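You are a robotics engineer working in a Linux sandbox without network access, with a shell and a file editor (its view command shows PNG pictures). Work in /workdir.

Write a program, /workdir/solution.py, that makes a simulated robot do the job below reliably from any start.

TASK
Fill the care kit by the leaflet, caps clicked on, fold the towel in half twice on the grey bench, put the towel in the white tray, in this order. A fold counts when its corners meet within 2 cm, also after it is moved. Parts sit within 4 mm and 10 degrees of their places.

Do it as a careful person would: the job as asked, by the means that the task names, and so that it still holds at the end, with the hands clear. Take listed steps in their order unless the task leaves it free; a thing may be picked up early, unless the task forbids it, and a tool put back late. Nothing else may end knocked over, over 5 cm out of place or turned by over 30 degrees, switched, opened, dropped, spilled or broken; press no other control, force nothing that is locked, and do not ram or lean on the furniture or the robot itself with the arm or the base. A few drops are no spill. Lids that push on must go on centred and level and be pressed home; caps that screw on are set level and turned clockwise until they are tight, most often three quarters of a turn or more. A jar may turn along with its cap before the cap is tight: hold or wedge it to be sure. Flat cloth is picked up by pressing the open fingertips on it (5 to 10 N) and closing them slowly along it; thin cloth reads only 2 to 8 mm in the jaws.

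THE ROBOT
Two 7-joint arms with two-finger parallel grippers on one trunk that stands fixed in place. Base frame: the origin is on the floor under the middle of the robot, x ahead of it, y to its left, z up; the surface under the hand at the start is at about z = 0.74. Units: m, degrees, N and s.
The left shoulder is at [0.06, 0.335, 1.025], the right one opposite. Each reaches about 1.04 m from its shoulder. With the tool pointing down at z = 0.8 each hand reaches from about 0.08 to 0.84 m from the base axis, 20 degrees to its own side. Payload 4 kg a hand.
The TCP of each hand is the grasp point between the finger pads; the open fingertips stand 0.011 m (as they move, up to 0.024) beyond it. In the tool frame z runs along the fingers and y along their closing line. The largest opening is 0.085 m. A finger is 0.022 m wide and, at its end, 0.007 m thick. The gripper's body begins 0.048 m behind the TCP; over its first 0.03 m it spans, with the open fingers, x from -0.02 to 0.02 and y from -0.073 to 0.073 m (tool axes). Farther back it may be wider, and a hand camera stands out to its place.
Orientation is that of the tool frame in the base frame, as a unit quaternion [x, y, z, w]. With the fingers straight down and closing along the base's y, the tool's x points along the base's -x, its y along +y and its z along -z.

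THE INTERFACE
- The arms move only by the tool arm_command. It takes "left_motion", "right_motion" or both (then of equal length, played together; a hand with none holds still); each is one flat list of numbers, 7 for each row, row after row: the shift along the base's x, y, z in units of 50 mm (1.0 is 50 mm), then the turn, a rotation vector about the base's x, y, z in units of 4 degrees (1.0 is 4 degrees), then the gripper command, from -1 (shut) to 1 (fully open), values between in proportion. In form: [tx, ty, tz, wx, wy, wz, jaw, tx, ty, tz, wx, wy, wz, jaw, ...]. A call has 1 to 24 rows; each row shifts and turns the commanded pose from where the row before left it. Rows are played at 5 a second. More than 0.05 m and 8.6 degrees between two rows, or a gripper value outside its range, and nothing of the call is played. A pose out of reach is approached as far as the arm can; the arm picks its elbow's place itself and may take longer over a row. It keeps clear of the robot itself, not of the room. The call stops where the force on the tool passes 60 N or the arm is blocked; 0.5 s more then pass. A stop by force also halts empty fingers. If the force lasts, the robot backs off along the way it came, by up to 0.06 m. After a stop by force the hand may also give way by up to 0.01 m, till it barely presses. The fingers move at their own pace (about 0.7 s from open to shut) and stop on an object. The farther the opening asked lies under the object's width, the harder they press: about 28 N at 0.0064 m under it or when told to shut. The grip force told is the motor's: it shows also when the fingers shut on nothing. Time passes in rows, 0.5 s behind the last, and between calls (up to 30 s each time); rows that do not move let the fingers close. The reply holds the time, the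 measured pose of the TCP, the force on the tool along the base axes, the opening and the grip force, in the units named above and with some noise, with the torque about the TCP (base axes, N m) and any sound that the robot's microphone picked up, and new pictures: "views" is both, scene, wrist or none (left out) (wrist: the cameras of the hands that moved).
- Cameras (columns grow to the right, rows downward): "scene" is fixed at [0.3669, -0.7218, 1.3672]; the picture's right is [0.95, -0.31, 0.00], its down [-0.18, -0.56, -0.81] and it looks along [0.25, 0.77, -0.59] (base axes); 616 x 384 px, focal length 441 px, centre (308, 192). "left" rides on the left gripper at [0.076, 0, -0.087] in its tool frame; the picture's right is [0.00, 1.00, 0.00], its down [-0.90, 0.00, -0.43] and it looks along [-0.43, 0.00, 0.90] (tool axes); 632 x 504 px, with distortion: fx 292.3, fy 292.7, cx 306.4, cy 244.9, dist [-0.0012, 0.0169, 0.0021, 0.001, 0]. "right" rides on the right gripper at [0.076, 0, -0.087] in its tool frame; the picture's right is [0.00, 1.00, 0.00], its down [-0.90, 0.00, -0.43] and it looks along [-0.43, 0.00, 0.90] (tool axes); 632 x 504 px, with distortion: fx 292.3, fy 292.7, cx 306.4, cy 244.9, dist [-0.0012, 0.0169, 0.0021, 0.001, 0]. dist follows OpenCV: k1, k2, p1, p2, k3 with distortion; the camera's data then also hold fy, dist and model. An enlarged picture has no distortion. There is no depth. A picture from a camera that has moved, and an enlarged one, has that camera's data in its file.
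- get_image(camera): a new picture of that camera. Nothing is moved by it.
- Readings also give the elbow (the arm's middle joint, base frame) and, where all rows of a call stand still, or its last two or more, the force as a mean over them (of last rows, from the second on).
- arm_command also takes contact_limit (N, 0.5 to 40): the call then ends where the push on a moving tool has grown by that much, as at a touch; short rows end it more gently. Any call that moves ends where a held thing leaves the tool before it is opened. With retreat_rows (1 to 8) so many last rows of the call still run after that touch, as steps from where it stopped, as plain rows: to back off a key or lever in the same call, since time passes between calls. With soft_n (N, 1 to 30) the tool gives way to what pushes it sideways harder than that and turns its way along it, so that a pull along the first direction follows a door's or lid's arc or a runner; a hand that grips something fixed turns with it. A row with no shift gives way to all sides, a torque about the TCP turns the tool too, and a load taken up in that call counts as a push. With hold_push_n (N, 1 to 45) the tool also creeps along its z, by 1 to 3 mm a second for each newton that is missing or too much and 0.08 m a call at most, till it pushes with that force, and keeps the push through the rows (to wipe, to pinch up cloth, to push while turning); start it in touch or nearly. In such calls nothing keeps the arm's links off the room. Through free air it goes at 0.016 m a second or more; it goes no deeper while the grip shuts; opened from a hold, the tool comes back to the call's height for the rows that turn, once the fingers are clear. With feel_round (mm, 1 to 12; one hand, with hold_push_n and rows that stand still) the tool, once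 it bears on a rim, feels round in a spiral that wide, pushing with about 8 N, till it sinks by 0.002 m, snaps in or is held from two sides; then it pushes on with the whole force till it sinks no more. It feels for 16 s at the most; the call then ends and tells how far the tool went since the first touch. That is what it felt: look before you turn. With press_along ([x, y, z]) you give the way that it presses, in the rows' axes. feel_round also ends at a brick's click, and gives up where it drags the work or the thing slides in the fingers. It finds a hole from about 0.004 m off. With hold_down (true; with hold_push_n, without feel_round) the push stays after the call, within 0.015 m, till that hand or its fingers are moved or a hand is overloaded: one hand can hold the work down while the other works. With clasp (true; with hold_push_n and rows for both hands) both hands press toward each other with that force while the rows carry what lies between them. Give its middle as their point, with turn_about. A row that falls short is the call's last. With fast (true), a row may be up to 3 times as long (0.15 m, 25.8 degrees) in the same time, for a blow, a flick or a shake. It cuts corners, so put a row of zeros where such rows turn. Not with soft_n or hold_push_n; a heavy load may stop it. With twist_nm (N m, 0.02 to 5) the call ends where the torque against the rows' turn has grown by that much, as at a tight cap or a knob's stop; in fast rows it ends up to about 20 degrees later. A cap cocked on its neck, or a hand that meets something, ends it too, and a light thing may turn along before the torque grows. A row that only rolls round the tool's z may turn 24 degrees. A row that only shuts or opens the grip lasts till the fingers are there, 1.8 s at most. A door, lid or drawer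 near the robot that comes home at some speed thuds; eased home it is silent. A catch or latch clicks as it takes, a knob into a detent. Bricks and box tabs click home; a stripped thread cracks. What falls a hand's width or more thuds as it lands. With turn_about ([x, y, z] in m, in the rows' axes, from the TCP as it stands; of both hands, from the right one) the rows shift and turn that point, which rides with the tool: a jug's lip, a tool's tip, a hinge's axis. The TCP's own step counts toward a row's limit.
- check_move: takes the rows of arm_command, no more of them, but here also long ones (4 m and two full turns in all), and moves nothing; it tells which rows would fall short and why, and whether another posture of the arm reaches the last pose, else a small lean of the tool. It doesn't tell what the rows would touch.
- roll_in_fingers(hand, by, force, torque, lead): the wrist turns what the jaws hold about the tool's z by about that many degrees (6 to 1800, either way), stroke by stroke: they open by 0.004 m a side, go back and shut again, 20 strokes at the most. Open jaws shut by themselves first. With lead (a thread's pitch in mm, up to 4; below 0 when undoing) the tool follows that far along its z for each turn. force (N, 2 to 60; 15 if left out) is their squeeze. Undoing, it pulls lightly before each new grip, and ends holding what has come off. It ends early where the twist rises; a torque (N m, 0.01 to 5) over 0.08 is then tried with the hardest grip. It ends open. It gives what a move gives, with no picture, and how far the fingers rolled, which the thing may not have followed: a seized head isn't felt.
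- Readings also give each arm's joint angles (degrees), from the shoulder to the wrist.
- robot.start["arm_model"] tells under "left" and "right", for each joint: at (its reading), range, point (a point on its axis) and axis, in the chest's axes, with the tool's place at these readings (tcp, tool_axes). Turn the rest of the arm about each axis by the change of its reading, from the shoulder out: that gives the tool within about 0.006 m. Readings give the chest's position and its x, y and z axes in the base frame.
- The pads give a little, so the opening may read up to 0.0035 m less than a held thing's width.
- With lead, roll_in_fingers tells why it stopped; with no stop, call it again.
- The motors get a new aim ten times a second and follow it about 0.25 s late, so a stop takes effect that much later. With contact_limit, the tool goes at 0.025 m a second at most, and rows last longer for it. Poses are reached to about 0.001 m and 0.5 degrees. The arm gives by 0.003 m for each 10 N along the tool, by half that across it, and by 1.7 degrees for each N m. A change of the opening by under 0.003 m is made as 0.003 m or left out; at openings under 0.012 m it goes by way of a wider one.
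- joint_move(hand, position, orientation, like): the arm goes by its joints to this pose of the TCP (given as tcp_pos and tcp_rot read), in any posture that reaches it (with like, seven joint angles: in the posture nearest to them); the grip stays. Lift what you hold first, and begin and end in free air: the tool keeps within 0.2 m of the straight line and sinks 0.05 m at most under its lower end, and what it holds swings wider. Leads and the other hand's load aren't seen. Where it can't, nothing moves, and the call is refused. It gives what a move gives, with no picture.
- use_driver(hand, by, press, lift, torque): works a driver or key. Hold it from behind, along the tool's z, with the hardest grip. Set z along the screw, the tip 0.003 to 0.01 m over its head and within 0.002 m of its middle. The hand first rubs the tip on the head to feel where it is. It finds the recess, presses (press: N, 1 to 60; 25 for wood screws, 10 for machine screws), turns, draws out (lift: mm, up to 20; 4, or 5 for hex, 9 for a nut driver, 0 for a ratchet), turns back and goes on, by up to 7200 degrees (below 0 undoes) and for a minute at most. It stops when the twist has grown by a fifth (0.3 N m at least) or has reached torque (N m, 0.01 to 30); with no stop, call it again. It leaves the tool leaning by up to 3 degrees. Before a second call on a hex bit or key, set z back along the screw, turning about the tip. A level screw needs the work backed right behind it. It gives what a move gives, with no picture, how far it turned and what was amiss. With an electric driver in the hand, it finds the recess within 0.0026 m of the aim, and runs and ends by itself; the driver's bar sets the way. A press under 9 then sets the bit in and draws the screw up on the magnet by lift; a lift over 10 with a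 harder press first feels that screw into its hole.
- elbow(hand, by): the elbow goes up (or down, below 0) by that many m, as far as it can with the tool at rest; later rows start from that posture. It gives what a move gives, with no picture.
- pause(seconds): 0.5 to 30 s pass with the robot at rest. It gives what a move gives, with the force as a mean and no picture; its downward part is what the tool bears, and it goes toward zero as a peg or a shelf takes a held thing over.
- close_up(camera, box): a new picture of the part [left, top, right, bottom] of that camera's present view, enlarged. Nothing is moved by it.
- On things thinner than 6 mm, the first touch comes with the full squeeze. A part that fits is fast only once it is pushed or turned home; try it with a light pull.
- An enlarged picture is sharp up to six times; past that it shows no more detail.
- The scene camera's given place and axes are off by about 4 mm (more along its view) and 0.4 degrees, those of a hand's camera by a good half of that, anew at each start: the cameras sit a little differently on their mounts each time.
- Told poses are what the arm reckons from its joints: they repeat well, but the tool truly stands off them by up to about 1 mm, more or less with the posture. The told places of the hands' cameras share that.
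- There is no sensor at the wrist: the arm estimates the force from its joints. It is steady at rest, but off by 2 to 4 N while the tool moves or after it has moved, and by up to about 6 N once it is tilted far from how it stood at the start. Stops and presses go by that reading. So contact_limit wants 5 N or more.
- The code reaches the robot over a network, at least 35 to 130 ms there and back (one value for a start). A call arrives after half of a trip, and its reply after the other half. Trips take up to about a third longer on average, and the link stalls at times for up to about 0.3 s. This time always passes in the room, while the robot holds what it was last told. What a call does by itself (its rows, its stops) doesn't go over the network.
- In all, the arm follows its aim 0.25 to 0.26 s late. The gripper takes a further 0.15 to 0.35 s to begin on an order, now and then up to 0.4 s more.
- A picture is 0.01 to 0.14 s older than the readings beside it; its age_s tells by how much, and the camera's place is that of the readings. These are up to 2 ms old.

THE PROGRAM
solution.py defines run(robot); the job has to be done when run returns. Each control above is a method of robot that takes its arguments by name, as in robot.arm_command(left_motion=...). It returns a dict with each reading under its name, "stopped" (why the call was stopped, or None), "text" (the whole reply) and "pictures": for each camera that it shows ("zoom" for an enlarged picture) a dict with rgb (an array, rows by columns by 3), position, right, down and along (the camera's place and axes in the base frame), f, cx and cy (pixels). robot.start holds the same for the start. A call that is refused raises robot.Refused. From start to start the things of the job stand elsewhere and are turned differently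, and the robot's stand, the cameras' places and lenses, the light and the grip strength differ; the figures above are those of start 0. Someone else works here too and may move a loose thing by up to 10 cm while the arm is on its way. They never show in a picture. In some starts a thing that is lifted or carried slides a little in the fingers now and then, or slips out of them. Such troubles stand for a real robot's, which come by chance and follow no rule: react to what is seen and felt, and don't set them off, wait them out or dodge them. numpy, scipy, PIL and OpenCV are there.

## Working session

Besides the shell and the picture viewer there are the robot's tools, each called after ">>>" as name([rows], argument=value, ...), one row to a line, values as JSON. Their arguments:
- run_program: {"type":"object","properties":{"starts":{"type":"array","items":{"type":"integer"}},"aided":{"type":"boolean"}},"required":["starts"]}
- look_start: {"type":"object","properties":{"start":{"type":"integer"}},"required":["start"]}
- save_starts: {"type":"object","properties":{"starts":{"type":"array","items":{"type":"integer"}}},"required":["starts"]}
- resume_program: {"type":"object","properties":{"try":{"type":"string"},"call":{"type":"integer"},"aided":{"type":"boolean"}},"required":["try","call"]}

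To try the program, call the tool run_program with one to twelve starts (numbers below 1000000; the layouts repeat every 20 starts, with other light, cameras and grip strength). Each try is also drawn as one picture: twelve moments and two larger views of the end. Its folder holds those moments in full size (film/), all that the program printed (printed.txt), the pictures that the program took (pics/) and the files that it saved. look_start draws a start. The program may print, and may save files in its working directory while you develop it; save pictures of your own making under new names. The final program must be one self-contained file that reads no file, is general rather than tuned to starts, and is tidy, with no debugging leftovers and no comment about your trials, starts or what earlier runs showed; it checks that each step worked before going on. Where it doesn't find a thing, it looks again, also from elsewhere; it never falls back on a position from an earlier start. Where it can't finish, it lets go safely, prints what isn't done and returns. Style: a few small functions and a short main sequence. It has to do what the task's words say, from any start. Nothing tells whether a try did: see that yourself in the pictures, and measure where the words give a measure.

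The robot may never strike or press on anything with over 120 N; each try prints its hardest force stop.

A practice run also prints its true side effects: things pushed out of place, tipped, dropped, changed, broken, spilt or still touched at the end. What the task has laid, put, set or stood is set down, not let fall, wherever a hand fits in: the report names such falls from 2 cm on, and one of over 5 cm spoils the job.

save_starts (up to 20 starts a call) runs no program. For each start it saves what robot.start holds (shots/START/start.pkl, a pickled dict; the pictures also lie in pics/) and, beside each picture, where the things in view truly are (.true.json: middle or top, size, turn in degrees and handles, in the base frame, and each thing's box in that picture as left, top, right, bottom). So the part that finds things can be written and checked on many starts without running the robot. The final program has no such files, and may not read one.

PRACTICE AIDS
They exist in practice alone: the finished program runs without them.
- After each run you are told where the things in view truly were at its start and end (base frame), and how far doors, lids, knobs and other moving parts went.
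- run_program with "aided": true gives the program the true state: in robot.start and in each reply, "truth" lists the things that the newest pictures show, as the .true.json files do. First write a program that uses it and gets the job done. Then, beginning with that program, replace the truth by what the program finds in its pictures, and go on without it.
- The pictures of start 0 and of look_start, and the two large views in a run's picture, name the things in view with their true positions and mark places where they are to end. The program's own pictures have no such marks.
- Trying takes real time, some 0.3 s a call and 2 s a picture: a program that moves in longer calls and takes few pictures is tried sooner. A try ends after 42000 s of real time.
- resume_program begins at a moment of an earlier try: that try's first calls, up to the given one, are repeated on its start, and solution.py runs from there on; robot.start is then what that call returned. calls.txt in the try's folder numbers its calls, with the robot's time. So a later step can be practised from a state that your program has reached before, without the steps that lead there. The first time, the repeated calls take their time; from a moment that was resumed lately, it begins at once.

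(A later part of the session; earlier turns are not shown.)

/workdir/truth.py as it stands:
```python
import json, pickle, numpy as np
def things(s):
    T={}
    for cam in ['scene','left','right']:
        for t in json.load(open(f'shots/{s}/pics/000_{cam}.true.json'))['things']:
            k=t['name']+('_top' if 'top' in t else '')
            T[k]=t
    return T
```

```bash
cd /workdir; cat src/d_fold.py
```

```text
class Pinches:
    """Both hands upright on a line of the towel. The line's angle is the bearing from the right hand to the left."""
    length = TOWEL_SIDE - BITE

    def __init__(self, centre, angle, span, end_centre):
        self.span, self.turn, self.room = span, {}, 0.155
        for hand in HANDS:
            ends = [(a, easy_yaw(hand, self.point(hand, c, a))) for c, a in ((centre, angle), (end_centre, 90))]
            twist = {turn: max(abs(a + turn - easy) for a, easy in ends) for turn in range(-360, 541, 180)}
            outward = [turn for turn in twist if (turn % 360 == 180) == (hand == "left") and twist[turn] < 140]
            turn = min(outward or twist, key=twist.get)
            self.turn[hand] = min([turn + skew for skew in (0, 15, -15, 30, -30, 45, -45)], key=lambda t: max(
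                18, np.linalg.norm(self.leant(hand, self.point(hand, centre, angle), 0.0, angle + t, np.zeros(2), BITE)[4:6])))
            self.room = self.room if outward else 0.22

    def point(self, hand, centre, angle):
        return centre + SIDE[hand] * self.span / 2 * heading(angle)

    @staticmethod
    def leant(hand, xy, up, yaw, lean, opening):
        """The pose, leant further as the arm's reach needs; open fingertips stay level."""
        away = unit(xy - SHOULDER[hand][:2])
        p = within_reach(hand, touch_pose(xy, up, yaw, lean, opening), heading(yaw) * np.sign(heading(yaw) @ away) if opening else away)
        return touch_pose(xy, up, yaw, p[4:6], opening)

    def poses(self, centre, angle, up, opening=0.0, tilt=(0.0, 0.0)):
        """The hands lean apart as they need room."""
        apart = np.clip((self.room - self.span) * 160, 0, 18)
        return {h: self.leant(h, self.point(h, centre, angle), up, angle + turn,
                              tilt - SIDE[h] * apart * heading(angle + turn) * np.sign(heading(turn)[0]), opening)
                for h, turn in self.turn.items()}

    def hanging(self, x, y, up):
        return self.poses(np.array([x, y - 0.4 * max(0.26 - self.span, 0.0)]), 90, up, tilt=X * np.clip((x - 0.26) * 200, -20, 0))


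class Faces:
    """Both hands on the corners of an edge, which they hold from the sides by its faces."""
    length = TOWEL_SIDE - AHEAD
    span = TOWEL_SIDE - 2 * DEPTH - 0.012

    def poses(self, centre, angle, up, turned):
        """The hands roll, so that the towel leaves them ahead (turned 0) or downward (turned 1)."""
        return {h: easy_face_pose(h, centre + SIDE[h] * self.span / 2 * heading(angle), up, angle - 90, TILT + 10 * turned, 80 * turned, 8 * turned)
                for h in HANDS}

    def hanging(self, x, y, up):
        return self.poses(np.array([x, y]), 90, up, 1.0)


def laying_way(centre, angle):
    """Poses of the right hand, which holds the folded towel by its corners, from over a place till it lies there."""
    diagonal = heading(angle + 45)
    end = Corner("right", centre - 0.098 * diagonal, angle).point(0.026, 0.03)
    way = [easy_face_pose("right", end + 0.18 * along * diagonal, 0.017 + 0.168 * rise, angle + 45 * turned, 38 + 7 * turned, 90 * turned)
           for along, rise, turned in ((1.0, 1.65, 1.0), (1.0, 1.0, 1.0), (0.7, 0.8, 0.85), (0.4, 0.58, 0.55), (0.15, 0.3, 0.2), (0.0, 0.0, 0.0))]
    return [{"right": p} for p in way]


class Towel:
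    def __init__(self, arms):
        self.arms = arms
        self.front = self.left = self.spot = None

    def note(self, tag):
        pass

    def cheat(self, what, value):
        return value

    # ------------------------------------------------------------ looking

    def view(self, target, distance, yaw, lean=9.0, off_axis=16.5, outward=None, **others):
        """The left hand's picture of a place on the bench."""
        p = within_reach("left", view_pose("left", at_height(target, BENCH_Z), distance, yaw, lean, off_axis), outward)
        self.arms.move({"left": p, **others}, step=0.05, rest=1, views="wrist")
        return self.arms.seen("left")

    def survey_bench(self):
        """Measure the bench's front and left edges, and the left camera's mounting."""
        for target, yaw in (((0.42, 0.28), 270), ((0.35, 0.25), 180), ((0.45, 0.5), 270), ((0.45, 0.1), 270)):
            pictures = [self.view(target, 0.52, yaw)]
            guess = find_bench(pictures[0])
            if guess is None:
                continue
            pictures += [self.view(guess[:2] + place, 0.26, yaw, 0, 20, X)
                         for place, yaw in (((0.14, -0.05), 270), ((0.07, -0.1), 180), ((0.14, -0.06), 90))]
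            corner, mount, share = fit_edges(bench_edges, [dict(p, rgb=p["rgb"][..., 2:].repeat(3, axis=2)) for p in pictures],
                                             guess, np.zeros(6), 0.012)
            print("bench", corner.round(4).tolist(), (mount * 1000).round(1), round(share, 2))
            if share > 0.6:
                self.arms.mount["left"] = mount
                self.front, self.left = from_frame(corner, [0.0, -0.15])[0], from_frame(corner, [0.12, 0.0])[1]
                self.spot = np.array([np.clip(0.36, self.front + 0.035, self.front + 0.085) + TOWEL_SIDE / 2, self.left - 0.17])
                return
        raise Failed("the bench's edges were not found")

    def park(self, y):
        """The right hand's waiting pose. A twisted arm is lifted and brought there at once."""
        arms, p = self.arms, pose([0.48, y, BENCH_Z + 0.28], 205)
        if arms.twisted("right"):
            here = arms.pose["right"]
            arms.go("right", within_reach("right", changed(here, -0.04 * np.r_[Y, 0.0], z=max(here[2], BENCH_Z + 0.22), opening=OPEN)), step=0.05)
            arms.untwist("right", p)
        return p

    def look(self, centre, room=0.0):
        """Outline and area of the towel, seen from above."""
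        yaw = min((180, 270), key=lambda y: abs(y - self.arms.pose["left"][3]))
        picture = self.view(centre, 0.45, yaw, right=self.park(min(centre[1] - 0.38, -0.25) - room))
        self.arms.untwist("right")
        plan = Plan(centre, 0.35, 0.001, BENCH_Z + 0.004)
        return outline(plan, plan.draw(picture, towel_mask(picture)))

    def locate(self, centre):
        """The towel's outline and area from right above it. It is looked for round a place, then round others."""
        for place in (centre, *(self.spot + step for step in ((0.0, -0.25), (0.2, 0.0), (-0.15, 0.0)))):
            points, area = self.look(place)
            if area > 0.004:
                middle = points.mean(axis=0)
                return self.look(middle) if np.linalg.norm(middle - place) > 0.08 else (points, area)
        raise Failed("the towel was not found on the bench")

    def tip_near(self, picture, place, inward, reach):
        """The outermost tip near a place, or None."""
        plan = Plan(place, 0.16, 0.001, BENCH_Z + 0.003)
        points = outline(plan, plan.draw(picture, towel_mask(picture)))[0]
        found = [t for t in tips(points) if t.inward @ inward > 0.7 and np.linalg.norm(t.place - place) < reach]
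        print("   corner", [((t.place * 1000).round().tolist(), round(t.angle), round(float(t.quality), 2)) for t in found])
        return min(found, key=lambda t: t.place @ inward, default=None)

    def find(self, corner, reach):
        """The corner as it is seen from straight above."""
        picture = self.view(corner.point(0.02, 0.02), 0.24, 270, 0, 20, X)
        tip = self.tip_near(picture, corner.place, heading(corner.angle - SIDE[corner.hand] * 45), reach)
        self.note("find")
        if tip is None:
            raise Spoilt("a corner is not where it should be")
        return Corner(corner.hand, tip.place, wrap(bearing(tip.inward) + SIDE[corner.hand] * 45))

    # ------------------------------------------------------------ handling cloth

    def sweep(self, poses, opening, sides):
        """Work the fingers slowly to an opening while one fingertip of each hand keeps its place."""
        paths, steps = {}, int(max(abs(opening - p[6]) for p in poses.values()) / 0.007) + 1
        for h, p in poses.items():
            gaps = p[6] + np.clip(np.arange(-1, steps + 2) / steps, 0, 1) * (opening - p[6])
            sway = 0.0006 * rotation(p).apply([1.0, 0.0, 0.0])
            paths[h] = [changed(opened(p, gaps[k], sides[h]), sway * (k % 2), opening=gaps[k + 1]) for k in range(steps + 2)]
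        if self.arms.play(paths):
            self.arms.move({h: path[-1] for h, path in paths.items()}, rest=2)

    def press(self, poses, force):
        """Set the fingertips down. Returns the poses in which they press with that force."""
        arms = self.arms
        arms.move({h: changed(p, 0.025 * UP) for h, p in poses.items()}, step=0.025, rest=2)
        free = {h: arms.force(h)[2] for h in poses}
        poses = {h: changed(p, -(0.001 + 0.0003 * force) * UP) for h, p in poses.items()}
        arms.move({h: changed(p, 0.012 * UP) for h, p in poses.items()}, poses, step=0.02, rest=2)
        return {h: changed(p, np.clip((arms.force(h)[2] - free[h] - force) * 0.0003, -0.003, 0.006) * UP) for h, p in poses.items()}

    def glide(self, *goals, speed=0.02, rest=0, **options):
        """Move through the goals with a gentle start and stop, so that the towel does not swing."""
        hands = list(goals[0])
        nodes = np.array([[self.arms.pose[h] for h in hands]] + [[goal[h] for h in hands] for goal in goals])
        spans = np.abs(np.diff(nodes, axis=0))
        cost = np.maximum(np.linalg.norm(spans[..., :3], axis=-1) / speed,
                          (spans[..., 3] + np.linalg.norm(spans[..., 4:6], axis=-1)) / 8).max(axis=1)
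        run = np.r_[0, np.cumsum(cost + 1e-6)]
        pace = np.r_[np.convolve(np.ones(int(np.ceil(run[-1]))), np.ones(4) / 4), np.zeros(rest)]
        reached = np.cumsum(pace) / pace.sum() * run[-1]
        return self.arms.play({h: [np.array([np.interp(r, run, column) for column in nodes[:, k].T]) for r in reached]
                               for k, h in enumerate(hands)}, **options)

    def gripping(self, hand):
        return self.arms.pose[hand][6] == 0.0 and self.arms.width(hand) > 0.0005

    def carry(self, *goals, **options):
        """Glide with the towel in every hand that moves."""
        why = self.glide(*goals, **options)
        if why or not all(map(self.gripping, goals[0])):
            raise Spoilt(why or "the towel is not in the fingers")

    def let_go(self, hands, opening):
        """Open the fingers, draw them back and go up."""
        arms = self.arms
        arms.move({h: changed(arms.pose[h], opening=opening) for h in hands}, rest=1)
        back = {h: changed(arms.pose[h], -0.04 * rotation(arms.pose[h]).apply(UP)) for h in hands}
        arms.move(back, {h: within_reach(h, changed(p, 0.05 * UP)) for h, p in back.items()}, step=0.025)

    def withdraw(self, uppers, rise=0.003):
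        """Lift the upper fingers, which are on these sides, and draw the lower ones out from under the towel."""
        arms = self.arms
        self.sweep({h: arms.pose[h] for h in uppers}, 0.018, {h: -side for h, side in uppers.items()})
        back = {h: changed(arms.pose[h], at_height(-0.035 * unit(arms.pose[h][4:6]), rise)) for h in uppers}
        arms.move(back, step=0.012)
        arms.move({h: changed(p, 0.08 * UP) for h, p in back.items()}, rest=1, views="wrist")
        self.note("off")

    def put_down(self):
        """Lay whatever the hands still hold down in the middle of the free part of the bench, and go up."""
        arms = self.arms
        shut = [h for h in HANDS if arms.pose[h][6] == 0.0]
        held = [h for h in shut if self.gripping(h)]
        if held:
            ends = np.mean([fingertip(arms.pose[h]) for h in held], axis=0)
            shift = at_height(self.spot - ends[:2], 0.0)
            self.glide(*[{h: within_reach(h, changed(arms.pose[h], step)) for h in shut} for step in (
                0.04 * UP, shift - 0.06 * np.r_[X, 0.0] + 0.04 * UP, shift + np.r_[0.06 * X, BENCH_Z + 0.05 - ends[2]])], speed=0.03)
        if shut:
            self.let_go(shut, 0.05)

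    def slide(self, corner, layers, *places, **followers):
        """Push the towel along with the left hand's open fingertips, so that the corner goes through the places."""
        arms = self.arms
        way, yaw = [corner] + [Corner("left", np.array(place), 0.0) for place in places], 270 if corner.angle < 45 else 90
        start, *way = [within_reach("left", touch_pose(c.point(0.06, 0.048), layers * PLY, yaw + c.angle, (0.0, 0.0), OPEN), heading(c.angle))
                       for c in way]
        arms.go("left", changed(start, 0.1 * UP), step=0.05)
        arms.untwist("left")
        pressed = self.press({"left": start}, 6.0)["left"]
        self.glide({"left": pressed, **{h: arms.pose[h] for h in followers}},
                   *[{"left": changed(p, pressed[:3] - start[:3]), **followers} for p in way], speed=0.015)
        arms.go("left", changed(way[-1], 0.02 * UP), changed(way[-1], 0.08 * UP), step=0.03)
        self.note("slid")

    def smooth(self, hand, corner, floor):
        """Stroke the folded towel's corners flat, from the inside outward."""
        yaw = corner.angle - 45 + 180 * round((self.arms.pose[hand][3] - corner.angle + 45) / 180)
        start, end = [within_reach(hand, touch_pose(corner.point(d, d), floor + 4 * PLY + 0.001, yaw, (0.0, 0.0), 0.0)) for d in (0.03, 0.004)]
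        self.arms.go(hand, changed(start, 0.05 * UP), step=0.05)
        self.arms.go(hand, changed(start, 0.02 * UP), start, end, changed(end, 0.02 * UP), step=0.01)
        self.arms.go(hand, changed(end, 0.1 * UP, opening=OPEN), rest=1, views="wrist")
        self.note("smoothed")

    def take_left(self, x):
        """The left hand, held nearly flat, gets a finger under what sticks out over the left edge, and shuts on it."""
        arms = self.arms

        def under(out, up, tilt=FLAT):
            return face_pose("left", np.array([x, self.left + out]), up, 0.0, 0.055, tilt)

        arms.go("left", under(0.05, 0.09, 40), under(0.06, 0.03), under(0.045, -0.022), step=0.04)
        arms.go("left", under(0.005, -0.022), under(0.005, 0.009), under(OVERHANG - DEPTH - 0.005, 0.01), step=0.012, rest=1, views="wrist")
        self.note("under")
        self.sweep({"left": arms.pose["left"]}, 0.0, {"left": -1.0})
        arms.go("left", changed(arms.pose["left"], 0.006 * UP), rest=1, views="wrist")
        self.note("gripped")
        if not self.gripping("left"):
            raise Spoilt("the left hand missed the towel")

    def take_right(self, corner):
        """The left hand pinches the right side edge up. The right hand looks at the corner that then hangs free
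        from two sides, and shuts on it."""
        arms, yaw = self.arms, 270 + corner.angle
        pinch = touch_pose(corner.point(0.07 + BITE / 2, 0.028), PLY, yaw, (0.0, 0.0), BITE)
        lifted = touch_pose(corner.point(0.065, 0.028), 0.095, yaw, -35 * heading(corner.angle + 90), 0.0)
        tip = at_height(corner.point(0.03, -0.017), BENCH_Z + 0.035)

        def round_tip(back, *shifts):
            p = face_pose("right", tip, 0.0, corner.angle, 0.0, 55, -65, back)
            return [changed(p, tip + rotation(p).apply(np.add([AHEAD, 0.0, DEPTH], shift)) - fingertip(p), opening=0.07) for shift in shifts]

        wait, *views = eased("right", lambda back: round_tip(back, (0.03, 0.0, -0.13), (-0.01, 0.025, -0.07), (-0.01, -0.025, -0.07)))
        arms.move({"left": changed(pinch, 0.08 * UP), "right": wait}, step=0.05)
        self.sweep(self.press({"left": pinch}, PRESS), 0.0, {"left": -1.0})
        self.carry({"left": lifted})
        pictures, pixels = [], []
        for view in views:
            arms.go("right", view, step=0.025, rest=2, views="wrist")
            self.note("flank")
            wide = arms.seen("right")
            pictures.append(arms.close_up("right", wide, tip, 0.055))
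            pixels.append(lowest_point(pictures[-1], bench_colour(wide), tip, 0.05))
        expected, (tip, miss) = tip, triangulate(pictures, pixels, tip)
        print("   flank", ((tip - expected) * 1000).round().tolist(), round(miss * 1000, 1))
        self.cheat("flank", tip)
        if miss > 0.004 or np.linalg.norm(tip - expected) > 0.05 or tip[2] < BENCH_Z + 0.01:
            raise Spoilt("no corner hangs from the left hand")
        before, grip = eased("right", lambda back: round_tip(back, (0.0, 0.0, -0.05), (0.0, 0.0, 0.0)))
        arms.go("right", before, grip, step=0.015, rest=1, contact_limit=15)
        arms.go("right", changed(grip, opening=0.0), rest=1)
        self.note("rightgrip")
        self.let_go(["left"], 0.04)
        self.carry({"right": easy_face_pose("right", corner.point(AHEAD - 0.01, DEPTH + 0.01), 0.022, corner.angle)})

    # ------------------------------------------------------------ spreading

    def raised(self, hold, centre, angle):
        """The way up from two pinches to where the towel hangs free."""
        top = np.array([self.front + 0.08, self.spot[1]])
        return [hold.poses(centre + share * (top - centre), angle + share * (90 - angle), up)
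                for share, up in ((0.3, 0.16), (0.65, 0.26))] + [hold.hanging(*top, hold.length + 0.047)]

    def approach(self, hold, centre, angle):
        """The way to just above two pinches."""
        poses = hold.poses(centre, angle, 0.1, BITE)
        return {h: within_reach(h, changed(p, at_height(0.03 * SIDE[h] * heading(angle), 0.08))) for h, p in poses.items()}, poses

    def choose_grip(self, options, skip):
        """The best pair of tips that the hands can take and lay out, after skipping so many."""
        usable = []
        for worth, grip in options[:12]:
            centre, angle, span, _ = grip.line()
            hold = Pinches(centre, angle, span, self.spot)
            ok = self.arms.reaches(*self.approach(hold, centre, angle), hold.poses(centre, angle, 0.0, BITE), *self.raised(hold, centre, angle))
            print("option", round(worth, 2), (centre * 1000).round().tolist(), round(angle), round(span, 3), hold.turn, ok)
            usable += [(grip, hold)] * ok
            if len(usable) > skip:
                break
        if not usable:
            raise Failed("the towel shows no edge that the hands can take")
        return usable[-1]

    def comb(self, hold):
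        """Pull the hanging towel taut between the hands, and draw it onto the bench over the front edge."""
        arms, y, top = self.arms, self.spot[1], hold.length + 0.047
        self.note("lifted")
        before = hold.span - np.linalg.norm(fingertip(arms.pose["left"]) - fingertip(arms.pose["right"]))
        hold.span += 0.12
        arms.move(hold.hanging(self.front + 0.08, y, top), step=0.005, contact_limit=5)
        hold.span = before + np.linalg.norm(fingertip(arms.pose["left"]) - fingertip(arms.pose["right"])) - 0.005
        print("span", round(hold.span, 3))
        self.carry(hold.hanging(self.front + 0.06, y, top))
        self.carry(*[hold.hanging(self.front + x, y, up) for x, up in ((-0.035, top - 0.02), (-0.035, top - 0.11), (0.12, 0.09))],
                   hold.hanging(self.spot[0] - TOWEL_SIDE / 2 + hold.length - 0.015, y, 0.055), rest=1)
        self.note("drawn")

    def lay_out(self, grip, hold):
        """Pinch the towel up by two tips, comb it and let go. The inner fingers keep their place as they shut."""
        arms = self.arms
        above, near = self.approach(hold, *grip.line()[:2])
        arms.move(above, step=0.05)
        for hand in HANDS:
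            arms.untwist(hand)
        arms.move(near, step=0.05, rest=2, views="wrist")
        grip.ends = {h: t.quality > 0.1 and self.tip_near(arms.seen(h), t.place, t.inward, 0.015) or t for h, t in grip.ends.items()}
        centre, angle, hold.span, inward = grip.line()
        poses = self.press(hold.poses(centre, angle, PLY / 2, BITE, inward * np.degrees(PLY / BITE)), PRESS)
        self.note("pressed")
        self.sweep(poses, 0.0, {h: np.round(rotation(p).apply([0.0, 1.0, 0.0])[:2] @ inward * 0.7) for h, p in poses.items()})
        self.note("shut")
        hold.span -= 0.008
        self.carry(hold.poses(centre + inward * BITE / 2, angle, 0.04), speed=0.02)
        self.carry(*self.raised(hold, centre, angle), speed=0.04)
        self.comb(hold)
        self.glide(hold.hanging(arms.pose["left"][0] + 0.02, self.spot[1], 0.005), rest=1)
        self.let_go(HANDS, 0.06)

    def spread(self, centre):
        """Lay the towel out till its near edge is clean. Returns that edge's corners."""
        best, stalled, combed = 0.0, 0, False
        for _ in range(4):
            points, area = self.locate(centre)
            self.note(f"look area {area:.4f}")
            centre, best, stalled = self.spot, max(best, area), 0 if area > best + 0.003 or area > 0.078 else stalled + 1
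            found = [t for t in tips(points) if t.place[0] > self.front + 0.003 and t.place[1] < self.left - 0.003]
            print([((t.place * 1000).round().tolist(), round(t.angle), round(float(t.quality), 2)) for t in found if t.angle < 125])
            options = ranked(points, found, combed)
            for worth, grip in options:
                if worth > 3 and grip.way > 0 and abs(grip.line()[1] - 90) < 30 and self.cheat("ready", True):
                    return [Corner(h, t.place, bearing(t.inward) + SIDE[h] * 45) for h, t in grip.ends.items()]
            try:
                self.lay_out(*self.choose_grip(options, stalled // 2 % 2))
                combed = True
            except Spoilt as trouble:
                print("SPOILT", trouble)
                self.put_down()
                combed = False
        raise Failed("the towel could not be spread out")

    # ------------------------------------------------------------ folding

    def take_edge(self, left, right):
        """Take the near corners by their faces, and lift the towel. The left corner is first
        pushed out over the edge and back, which unrolls it."""
        arms = self.arms
        x = max(left.place[0], 0.31, self.front + 0.05)
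        goal = Corner("left", np.array([x, self.left - 0.005]), 0.0)
        self.slide(left, 1, (x, self.left + 0.033), goal.place)
        self.take_right(self.find(Corner("right", goal.place + right.place - left.place, right.angle), 0.09))
        left = self.find(goal, 0.07)
        self.cheat("right off", None)
        x, y = max(left.place[0], 0.31, self.front + 0.04), self.left + OVERHANG
        self.slide(left, 1, (x, y), right=easy_face_pose("right", np.array([x + AHEAD, y - TOWEL_SIDE + 0.045]), 0.022, 0.0))
        self.take_left(x + AHEAD + 0.002)
        self.cheat("left off", None)
        hold = Faces()
        ends = [fingertip(arms.pose[h])[:2] for h in HANDS]
        centre, angle, top = np.mean(ends, axis=0), bearing(ends[0] - ends[1]), np.array([self.front + 0.08, self.spot[1]])
        self.carry(hold.poses(centre, angle, 0.04, 0.0), rest=1, views="wrist")
        self.note("held")
        self.carry(*[hold.poses(centre + share * (top - centre), angle + share * (90 - angle), up, turned)
                     for share, up, turned in ((0.3, 0.16, 0.8), (1.0, hold.length + 0.047, 1.0))], speed=0.04)
        return hold

    def first_fold(self, hold):
        """Lay the far edge, which the hands hold, onto the near one. It stops short by what it creeps on when it is let go."""
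        arms = self.arms
        near = {h: fingertip(arms.pose[h])[:2] + (0.035 - hold.length) * X + SIDE[h] * 0.01 * Y for h in HANDS}
        radius, hold.span = TOWEL_SIDE / 2 - AHEAD, TOWEL_SIDE - 2 * DEPTH - 0.008

        def arc(turn):
            left, right = near["left"] + 0.011 * X, near["right"] + 0.004 * X
            ahead = AHEAD + radius * (1 + heading(turn)[0])
            return hold.poses((left + right) / 2 - ahead * across(unit(left - right)), bearing(left - right),
                              0.011 + 0.7 * radius * heading(turn)[1], np.interp(turn, [75, 170], [1.0, 0.0]))

        for turns, reach in (((45, 60, 75, 90), 0.05), ((105, 120, 135), 0.03), ((150, 165), 0.009)):
            self.carry(*map(arc, turns), rest=1, views="wrist")
            self.note("arc")
            seen = {h: self.tip_near(arms.seen(h), near[h], unit(X - SIDE[h] * Y), reach) for h in HANDS}
            near = self.cheat("near", {h: seen[h].place if seen[h] else near[h] for h in HANDS})
        self.carry(arc(180), speed=0.01, rest=1, views="wrist")
        self.note("landed")
        self.withdraw(SIDE)

    def second_fold(self, ahead=0.04):
        """Push the left end over the bench's edge, grip it there and lay it onto the right end. Returns the corners' place."""
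        arms = self.arms
        points, area = self.look(self.spot - 0.075 * X, 0.3)
        corners = quad(points)
        self.note("FOLD1")
        print("quad", (corners * 1000).round().tolist(), np.round(cv2.minAreaRect((points * 1000).astype(np.float32))[1]), round(area, 4))
        angle = bearing(corners[0] - corners[1]) - 90
        left = self.find(Corner("left", corners[0], angle), 0.03)
        end = np.array([left.place[0], self.left + OVERHANG])
        self.slide(Corner("left", left.place, angle), 2, end)
        self.take_left(end[0] + ahead)
        start, near = fingertip(arms.pose["left"])[:2], end - (TOWEL_SIDE - 0.008) * Y

        def arc(turn):
            angle = bearing(end - near) - 90
            goal = Corner("right", near, angle).point(ahead, DEPTH + 0.002)
            return {"left": face_pose("left", start + (goal - start) * (1 - heading(turn)[0]) / 2, 0.014 + 0.105 * heading(turn)[1],
                                      angle * turn / 180, 0.0, np.clip(90 - turn, -40, FLAT))}

        for turns, reach in ((range(15, 106, 15), 0.06), ((120, 135, 150), 0.03)):
            self.carry(*map(arc, turns), rest=1, views="wrist")
            self.note("arc2")
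            seen = self.tip_near(arms.seen("left"), near, unit(X + Y), reach)
            near = self.cheat("stack", seen.place + [0.002, 0.003] if seen else near)
        self.carry(arc(165), arc(180), speed=0.012, rest=1, views="wrist")
        self.note("over")
        self.withdraw({"left": -1.0})
        return near

    def pick_folded(self, near):
        """Turn the folded towel's corners out over the left edge, lift it by them and pass it to the right hand."""
        arms, ahead = self.arms, 0.053
        corners = self.find(Corner("right", near, 0.0), 0.03)
        self.note("FOLD2")
        self.smooth("left", corners, 0.0)
        corners = self.find(corners, 0.03)
        x = max(corners.place[0], self.front + 0.05)
        self.slide(Corner("left", corners.place, corners.angle + 90), 4, (x, self.left + OVERHANG))
        self.take_left(x + ahead)
        start, top = fingertip(arms.pose["left"])[:2], np.array([max(0.4, self.front + 0.12), self.left - 0.22])
        self.carry(*[{"left": face_pose("left", start + share * (top - start), up, 0.0, 0.0, tilt, roll)}
                     for share, up, tilt, roll in ((0.1, 0.08, 55, 20), (0.35, 0.19, 45, 70), (1.0, 0.29, 45, 90))], speed=0.03)
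        grip = face_pose("right", top, 0.29, 0.0, 0.0, 45, 90)
        grip = changed(grip, rotation(grip).apply([0.004, 0.0, DEPTH + 0.008 - ahead]))
        arms.go("right", changed(grip, rotation(grip).apply(-0.07 * UP), opening=0.06), step=0.05, rest=1, views="wrist")
        self.note("offered")
        arms.go("right", changed(grip, opening=0.06), step=0.02, rest=1)
        arms.go("right", grip, rest=1, views="wrist")
        self.note("both")
        if not self.gripping("right"):
            raise Spoilt("the right hand missed the towel")
        self.let_go(["left"], 0.03)
        arms.go("left", changed(arms.pose["left"], 0.08 * np.r_[Y, 0.0]))
        self.note("passed")

    def lay_in(self, tray):
        """Lay the towel that hangs in the right hand into the tray's empty part, the hand clear of the foam's side."""
        arms, centre = self.arms, from_frame(tray, POCKET)
        easy = easy_yaw("right", centre)
        ways = [laying_way(centre, easy - 157 + wrap(tray[2] + side - easy + 157)) for side in (0, 90, -90)]

        def strain(way):
            poses = [goal["right"] for goal in way]
            return max(abs(stretch("right", p) - 0.48) for p in poses) + max(abs(p[3] - easy) for p in poses) / 1500

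        print("ways", [round(strain(way), 2) for way in ways])
        way = next((way for way in sorted(ways, key=strain) if arms.reaches(*way) or print("   way", arms.checked[:300])), None)
        if way is None:
            raise Spoilt("the tray is out of reach")
        self.carry(way[0], speed=0.03, rest=2)
        self.note("overtray")
        self.carry(*way[1:], speed=0.018, rest=1)
        self.note("laid")
        self.withdraw({"right": -1.0}, 0.016)
```

```bash
cd /workdir; cat exp_towel9.py; cat dev.py; cat smoke_towel.py
```

```text
import sys; sys.path.insert(0,'/workdir')
import os, sol, dev, json, pickle, glob
from sol import *
dev.install(sol)
CFG={}
def corners(self):
    t=dev.truth(self.arms.reply,'towel') or dev.PICS.get('truth')
    return np.array(t['own_corners'])
def nearest(self,p):
    c=corners(self); return c[np.linalg.norm(c-p,axis=1).argmin()]
def in_tool(p,c): return rotation(p).inv().apply(c-fingertip(p))
def cheat(self,what,value):
    arms=self.arms; c=corners(self)
    if what=='ready':
        return CFG['v']!='D' or CFG['passes']>=2
    if what=='flank':
        dev.log('   flank err',((value-nearest(self,value))*1000).round().tolist())
    if what.endswith(' off'):
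        h=what.split()[0]; p=arms.pose[h]; q=in_tool(p,nearest(self,fingertip(p)))
        dev.log('   ',what,(q*1000).round().tolist())
    if what=='near':
        held=[np.linalg.norm(c-fingertip(arms.pose[h]),axis=1).argmin() for h in HANDS]
        if not hasattr(self,'low'): self.low=[k for k in range(4) if k not in held][:2]
        b=c[self.low]; b=b[np.argsort(-b[:,1])]
        dev.log('   near err',[((value[h]-b[k,:2])*1000).round().tolist() for k,h in enumerate(HANDS)])
    if what=='stack':
        b=c[np.argsort(c[:,1])[:2]]; m=b[:,:2].mean(axis=0)
        dev.log('   stack err',((value-m)*1000).round().tolist())
    return value
Towel.cheat=cheat
# tag: (hand whose fingertips are of interest, hand cameras to enlarge)
SHOTS={'pressed':('left',[]),'shut':('left',[]),'lifted':('left',[]),'smoothed':(None,[]),'flank':(None,[]),'rightgrip':('right',[]),'under':('left',['left']),'FOLD1':(None,[]),
       'landed':('right',['left','right']),'over':('left',['left']),'offered':('left',['right','left']),'both':('left',['right']),
       'overtray':('right',[]),'laid':('right',[]),'off':(None,[]),'find':(None,[]),'arc':(None,[]),'arc2':(None,[]),'drawn':('right',[]),'passed':('right',[])}
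def note(self,tag):
    dev.note(self,tag)
    if tag not in SHOTS: return
    arms=self.arms; who,cams=SHOTS[tag]; pics={h:p for h,p in (arms.reply.get('pictures') or {}).items() if h in HANDS}; zoom={}
    point=fingertip(arms.pose[who]) if who else corners(self).mean(axis=0)
    if who or tag in('off','smoothed'):
        zoom['scene']=arms.close_up('scene',arms.robot.start['pictures']['scene'],point-0.02*UP,0.09 if tag in('pressed','shut','lifted') else 0.16 if who else 0.2)
    for h in cams:
        if h in pics:
            k=nearest(self,fingertip(arms.pose[h]) if tag not in('flank','offered') else point-0.05*UP)
            zoom[h]=arms.close_up(h,arms.seen(h),k,0.055)
    if tag in('find',):
        for h in pics:
            c=corners(self); c=c[c[:,2]<0.775]
            if not len(c): continue
            ref=fingertip(arms.pose[h])
            if tag=='arc2': k=c[c[:,1].argmin()]
            elif tag=='arc': k=c[(c[:,1]*SIDE[h]).argmax()]
            else: k=c[np.linalg.norm(project(arms.seen(h),c)-[316,150],axis=1).argmin()] if tag=='find' else c[np.linalg.norm(c-ref,axis=1).argmin()]
            zoom[h]=arms.close_up(h,arms.seen(h),k,0.05)
    n=len(glob.glob('snap_*.pkl'))
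    pickle.dump(dict(tag=tag,t=arms.reply['t'],wide={h:remounted(p,arms.mount[h]) for h,p in pics.items()},zoom=zoom,corners=corners(self),pose={h:p.copy() for h,p in arms.pose.items()}),open(f'snap_{n:02d}_{tag}.pkl','wb'))
Towel.note=note
real_lay_out=Towel.lay_out
def lay_out(self,grip,hold):
    CFG['passes']+=1; v=CFG['v']
    if CFG['passes']>1: grip.inset={'left':0.056,'right':0.056}
    elif v=='C': grip.inset={'left':0.046,'right':0.026}
    elif v=='B':
        grip.inset={'left':0.024,'right':0.026}; angle=grip.line()[1]
        yaw=225+(bearing(grip.ends['left'].inward)-225+90)%180-90; hold.turn['left']=yaw-angle; poses=hold.poses; dev.log('straddle yaw',yaw)
        def radial(centre,angle,up,opening=0.,tilt=(0.,0.)):
            d=poses(centre,angle,up,opening,tilt); lean=0 if opening else tilt-np.clip((0.19-hold.span)*160,0,15)*heading(angle)
            d['left']=hold.leant('left',hold.point('left',centre,angle),up,angle+hold.turn['left'],lean+np.zeros(2),0.056 if opening else 0.); return d
        hold.poses=radial; hold.room=0.2
    hold.span=grip.line()[2]
    real_lay_out(self,grip,hold)
Towel.lay_out=lay_out
def run(robot):
    arms=Arms(robot); s=dev.start_no(); dev.watch(robot,arms); dev.count_pics(robot); arms.mount['scene']=np.zeros(6)
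    kit=Kit(arms); tw=Towel(arms); CFG.update(v=STARTS.get(s,os.environ.get('V','B')),passes=0)
    try:
        sol.print=lambda *a:None
        if KIT: kit.fill()
        else: kit.survey_tray()
        dev.log('KIT done',arms.reply['t'],CFG); tw.survey_bench(); t0=arms.reply['t']; sol.print=dev.log
        centre=np.array([tw.front+0.25,tw.left-0.25])
        for cycle in range(2):
            tw.__dict__.pop('low',None)
            try:
                hold=tw.take_edge(*tw.spread(centre))
                tw.comb(hold); tw.first_fold(hold)
                near=tw.second_fold()
                tw.pick_folded(near)
                tw.lay_in(kit.tray)
                break
            except Spoilt as e:
                dev.log('SPOILT',e); tw.put_down(); centre=tw.spot
                if arms.reply['t']-t0>130: break
        tw.note('END')
    except Failed as e: dev.log('FAILED',e)
    except robot.Refused as e: dev.log('REFUSED',e)
KIT=True
STARTS={60:'B',68:'B',63:'B',71:'B',61:'C',70:'C',73:'C',66:'C',62:'D',65:'D',87:'D',79:'D'}
import time, json, glob, os, sys, numpy as np, cv2
T0=time.time()
LOG=open('log.txt','a') if 'runs/' in os.getcwd() else sys.stdout
def log(*a):
    print(*a,file=LOG,flush=True)
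def truth(r,name,key='centre'):
    for x in r.get('truth') or []:
        if x['name']==name and key in x: return x
def note(self,tag):
    r=self.arms.reply; t=truth(r,'towel')
    log(f"{tag:10s} t{r['t']:.1f} real{time.time()-T0:.0f} stop={str(r['stopped'])[:40]}",*[f"|{h[0]} {np.round(r[h+'_tcp_pos'],3).tolist()} F{r[h+'_force']} w{r[h+'_gripper_width']*1000:.1f}" for h in('left','right')])
    if t: log('     ',(np.array(t['own_corners'])*1000-[0,0,740]).round().astype(int).tolist(),t['lies_open'],t['top_z'])
def loadpic(f):
    d=json.load(open(f[:-4]+'.json')); d={k:(np.array(v) if isinstance(v,list) else v) for k,v in d.items()}
    d['rgb']=cv2.imread(f)[:,:,::-1].copy(); return d
def start_no():
    return int(os.getcwd().split('start')[-1])
BENCH={0:(.748,-.236),1:(.648,-.286),2:(.698,-.336),3:(.748,-.336),4:(.698,-.286),5:(.598,-.336),6:(.748,-.186),7:(.798,-.386),8:(.598,-.336),9:(.748,-.236),10:(.598,-.386),11:(.598,-.386),12:(.598,-.336),13:(.698,-.336),14:(.698,-.286),15:(.648,-.336),16:(.748,-.336),17:(.748,-.236),18:(.648,-.186),19:(.648,-.286)}
def install(sol):
    sol.print=log
    if hasattr(sol,'Towel'): sol.Towel.note=note
    if hasattr(sol,'Kit'): sol.Kit.note=kitnote
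    play=sol.Arms.play
    def p(self,paths,**o):
        why=play(self,paths,**o)
        if why and 'as was asked' not in why:
            log('!!',why,{h:np.round(v[-1],3).tolist() for h,v in paths.items()}); (lambda *a: None)('!!',[l for l in self.reply['text'].split('\n') if not any(k in l for k in('chest','torque','elbow:','grip','tcp_rot'))])
        return why
    sol.Arms.play=p
def watch(robot,arms):
    """log every call with a sound, and things that moved while not held (aided only)"""
    TR={t['name']:t for t in robot.start.get('truth') or [] if 'centre' in t}; HELD={}
    cmd=robot.arm_command; JL=open('joints.jsonl','a')
    def arm_command(**k):
        r=cmd(**k)
        JL.write(json.dumps({'t':r['t'],'stop':r['stopped'],'opt':{a:b for a,b in k.items() if 'motion' not in a},'rows':max(len(v) for a,v in k.items() if 'motion' in a)//7,**{h:{'p':r[h+'_tcp_pos'],'q':r[h+'_tcp_rot'],'j':r[h+'_joint angles'],'e':r[h+'_elbow'],'f':r[h+'_force'],'w':r[h+'_gripper_width']} for h in('left','right') if h+'_motion' in k},'text':r['text'].split('\n')[:2]})+'\n'); JL.flush()
        snd=[l for l in r['text'].split('\n') if 'heard' in l]
        if snd: log('   ',snd,r['t'])
        for t in r.get('truth') or []:
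            if 'centre' not in t or t['name']=='towel': continue
            old=TR.get(t['name']); TR[t['name']]=t; n=t['name']
            rel=np.subtract(t['centre'],r['right_tcp_pos'])
            if np.linalg.norm(rel[:2])<0.012 and r['right_grip_force']>8: TR[n]=None
            elif old and np.linalg.norm(np.subtract(old['centre'],t['centre']))>0.003: log('  MOVED',n,old['centre'],t['centre'],old['yaw'],t['yaw'],t['tilt'],'t',r['t'],'tcp',r['right_tcp_pos'])
        return r
    robot.arm_command=arm_command

def kitnote(self,part,shift):
    import kd,sol
    r=self.arms.reply; a=truth(r,kd.NAMES[part.name])
    if not a: return
    if part.onto: b=np.array(truth(r,kd.NAMES[part.onto])['centre'][:2])
    else: return log('  true tilt',a['tilt'])
    R=sol.rotation(self.arms.pose['right']).inv()
    log('  aimerr',(R.apply(sol.at_height(shift[:2]-(b-a['centre'][:2]),0.))*1000).round(1)[:2].tolist(),a['tilt'])

PICS={}
def count_pics(robot):
    """keep the newest truth, so that pictures can be paired with it"""
    for name in('arm_command','get_image','close_up'):
        def wrap(f):
            def g(**k):
                r=f(**k)
                if r.get('pictures'): PICS.update(r['pictures']); PICS['truth']=truth(r,'towel') or PICS.get('truth')
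                return r
            return g
        setattr(robot,name,wrap(getattr(robot,name)))
def snap(arms,tag,hand,corner,out):
    import pickle
    n=len(glob.glob('snap_*.pkl'))
    pickle.dump(dict(tag=tag,hand=hand,corner=corner,out=out,wide=PICS[hand],zoom=PICS['zoom'],truth=truth(arms.reply,'towel')),open(f'snap_{n:02d}.pkl','wb'))
import sys; sys.path.insert(0,'/workdir'); import os, importlib, builtins
import numpy as np, fake, sol, dev
ex=importlib.import_module(sys.argv[1])
from sol import *
from truth import things
play=Arms.play; worst=[]
def body(q):
    w=q[6]/2; pts=[]
    for z,x,y in((finger_length(q[6]),0.011,w+0.007),(0.0,0.011,w+0.009),(-0.02,0.014,w+0.02),(-0.035,0.018,w+0.03),(-0.05,0.02,max(w+0.03,0.05)),(-0.075,0.02,0.065),(-0.1,0.038,0.06)):
        pts+=[(a*x,b*y,z) for a in(-1,0,1) for b in(-1,1)]+([(a*x,0,z) for a in(-1,1)] if z<-0.04 else [(a*x,b*w,z) for a in(-1,1) for b in(-1,1)])
    for z in np.arange(-0.12,-0.36,-0.03): pts+=[(0.046*np.cos(a),0.046*np.sin(a),z) for a in np.arange(0,6.28,0.6)]
    pts+=[(x,y,z) for x in(0.06,0.095) for y in(-0.025,0,0.025) for z in(-0.08,-0.12)]
    return q[:3]+rotation(q).apply(pts)
gaps={}; lows={}
def p(self,paths,**o):
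    for k in range(len(next(iter(paths.values())))):
        a,b=[body(paths[h][k] if h in paths else self.pose[h]) for h in HANDS]
        d=np.linalg.norm(a[:,None]-b,axis=-1).min()
        if d<0.04 and not o.get('contact_limit'): gaps[TAG[0]]=min(gaps.get(TAG[0],1),round(float(d),3))
        bx,by=dev.BENCH[dev.start_no()%20]
        for h,c in(('l',a),('r',b)):
            c=c[(c[:,0]>bx-0.396)&(c[:,1]<by+0.6425)]
            if len(c) and c[:,2].min()<0.742: lows[TAG[0]+h]=min(lows.get(TAG[0]+h,1),round(float(c[:,2].min())-0.74,3))
    if o.get('contact_limit'): paths={h:v[:3] for h,v in paths.items()}
    for h,v in paths.items():
        for q in v:
            L=stretch(h,q)
            if stretch(h,q,-UPPER_ARM*UP)<0.33 and np.linalg.norm(q[4:6])>40: worst.append((TAG[0]+'^',h,round(float(stretch(h,q,-UPPER_ARM*UP)),3)))
            if L<0.255 or L>0.722: worst.append((TAG[0],h,round(float(L),3)))
    return play(self,paths,**o)
Arms.play=p; TAG=['']
sol.lowest_point=lambda p,w,place,r:project(p,place)
real_look=Towel.look
def mask_look(self,centre,room=0.):
    real_look(self,centre,room); st=self.__dict__.setdefault('k',0); self.k+=1
    w,h=(0.2,0.25) if st<1 else (0.295,0.295) if st<2+(ex.CFG.get('v')=='D') else (0.15,0.3)
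    plan=Plan(centre,0.35,0.001,0.74); d=np.abs(plan.points[...,:2]-centre); self.m=(plan,((d[...,0]<w/2)&(d[...,1]<h/2)).astype(float))
    return outline(*self.m)
def near(self,pic,p,i,r):
    t=tips(outline(*self.m)[0])[0]; t.place=p; t.inward=i; return t
Towel.look=mask_look; Towel.tip_near=near
real_note=Towel.note
def nt(self,tag):
    TAG[0]=tag
    if os.getcwd().endswith('start0'): real_note(self,tag)
Towel.note=nt
real_cheat=Towel.cheat
def bench(self):
    bx,by=dev.BENCH[dev.start_no()%20]; self.front,self.left=bx-0.396,by+0.6425
    self.spot=np.array([np.clip(0.36,self.front+0.035,self.front+0.085)+TOWEL_SIDE/2,self.left-0.17])
Towel.survey_bench=bench
def fill(self): self.tray=TRAY
Kit.fill=fill
for n in map(int,sys.argv[2:]):
    os.chdir('/workdir'); T=things(n); tr=T['white tray']
    for yaw in (tr['yaw'],tr['yaw']+180):
        f=np.r_[tr['centre'][:2],yaw]
        if to_frame(f,T['blue mist cap']['centre'])[1]<0: TRAY=f
    os.makedirs(f'/tmp/fake_start{n}',exist_ok=True); os.chdir(f'/tmp/fake_start{n}')
    f=fake.Fake(n); dev.LOG=open('log.txt','w'); worst.clear(); gaps.clear(); lows.clear()
    ex.run(f)
    w={}
    for tag,h,L in worst: w.setdefault((tag,h),[]).append(L)
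    builtins.print(n,f.n,round(f.r['t']),{k:(min(v),max(v)) for k,v in w.items()},'GAPS',gaps,'LOW',lows)
```

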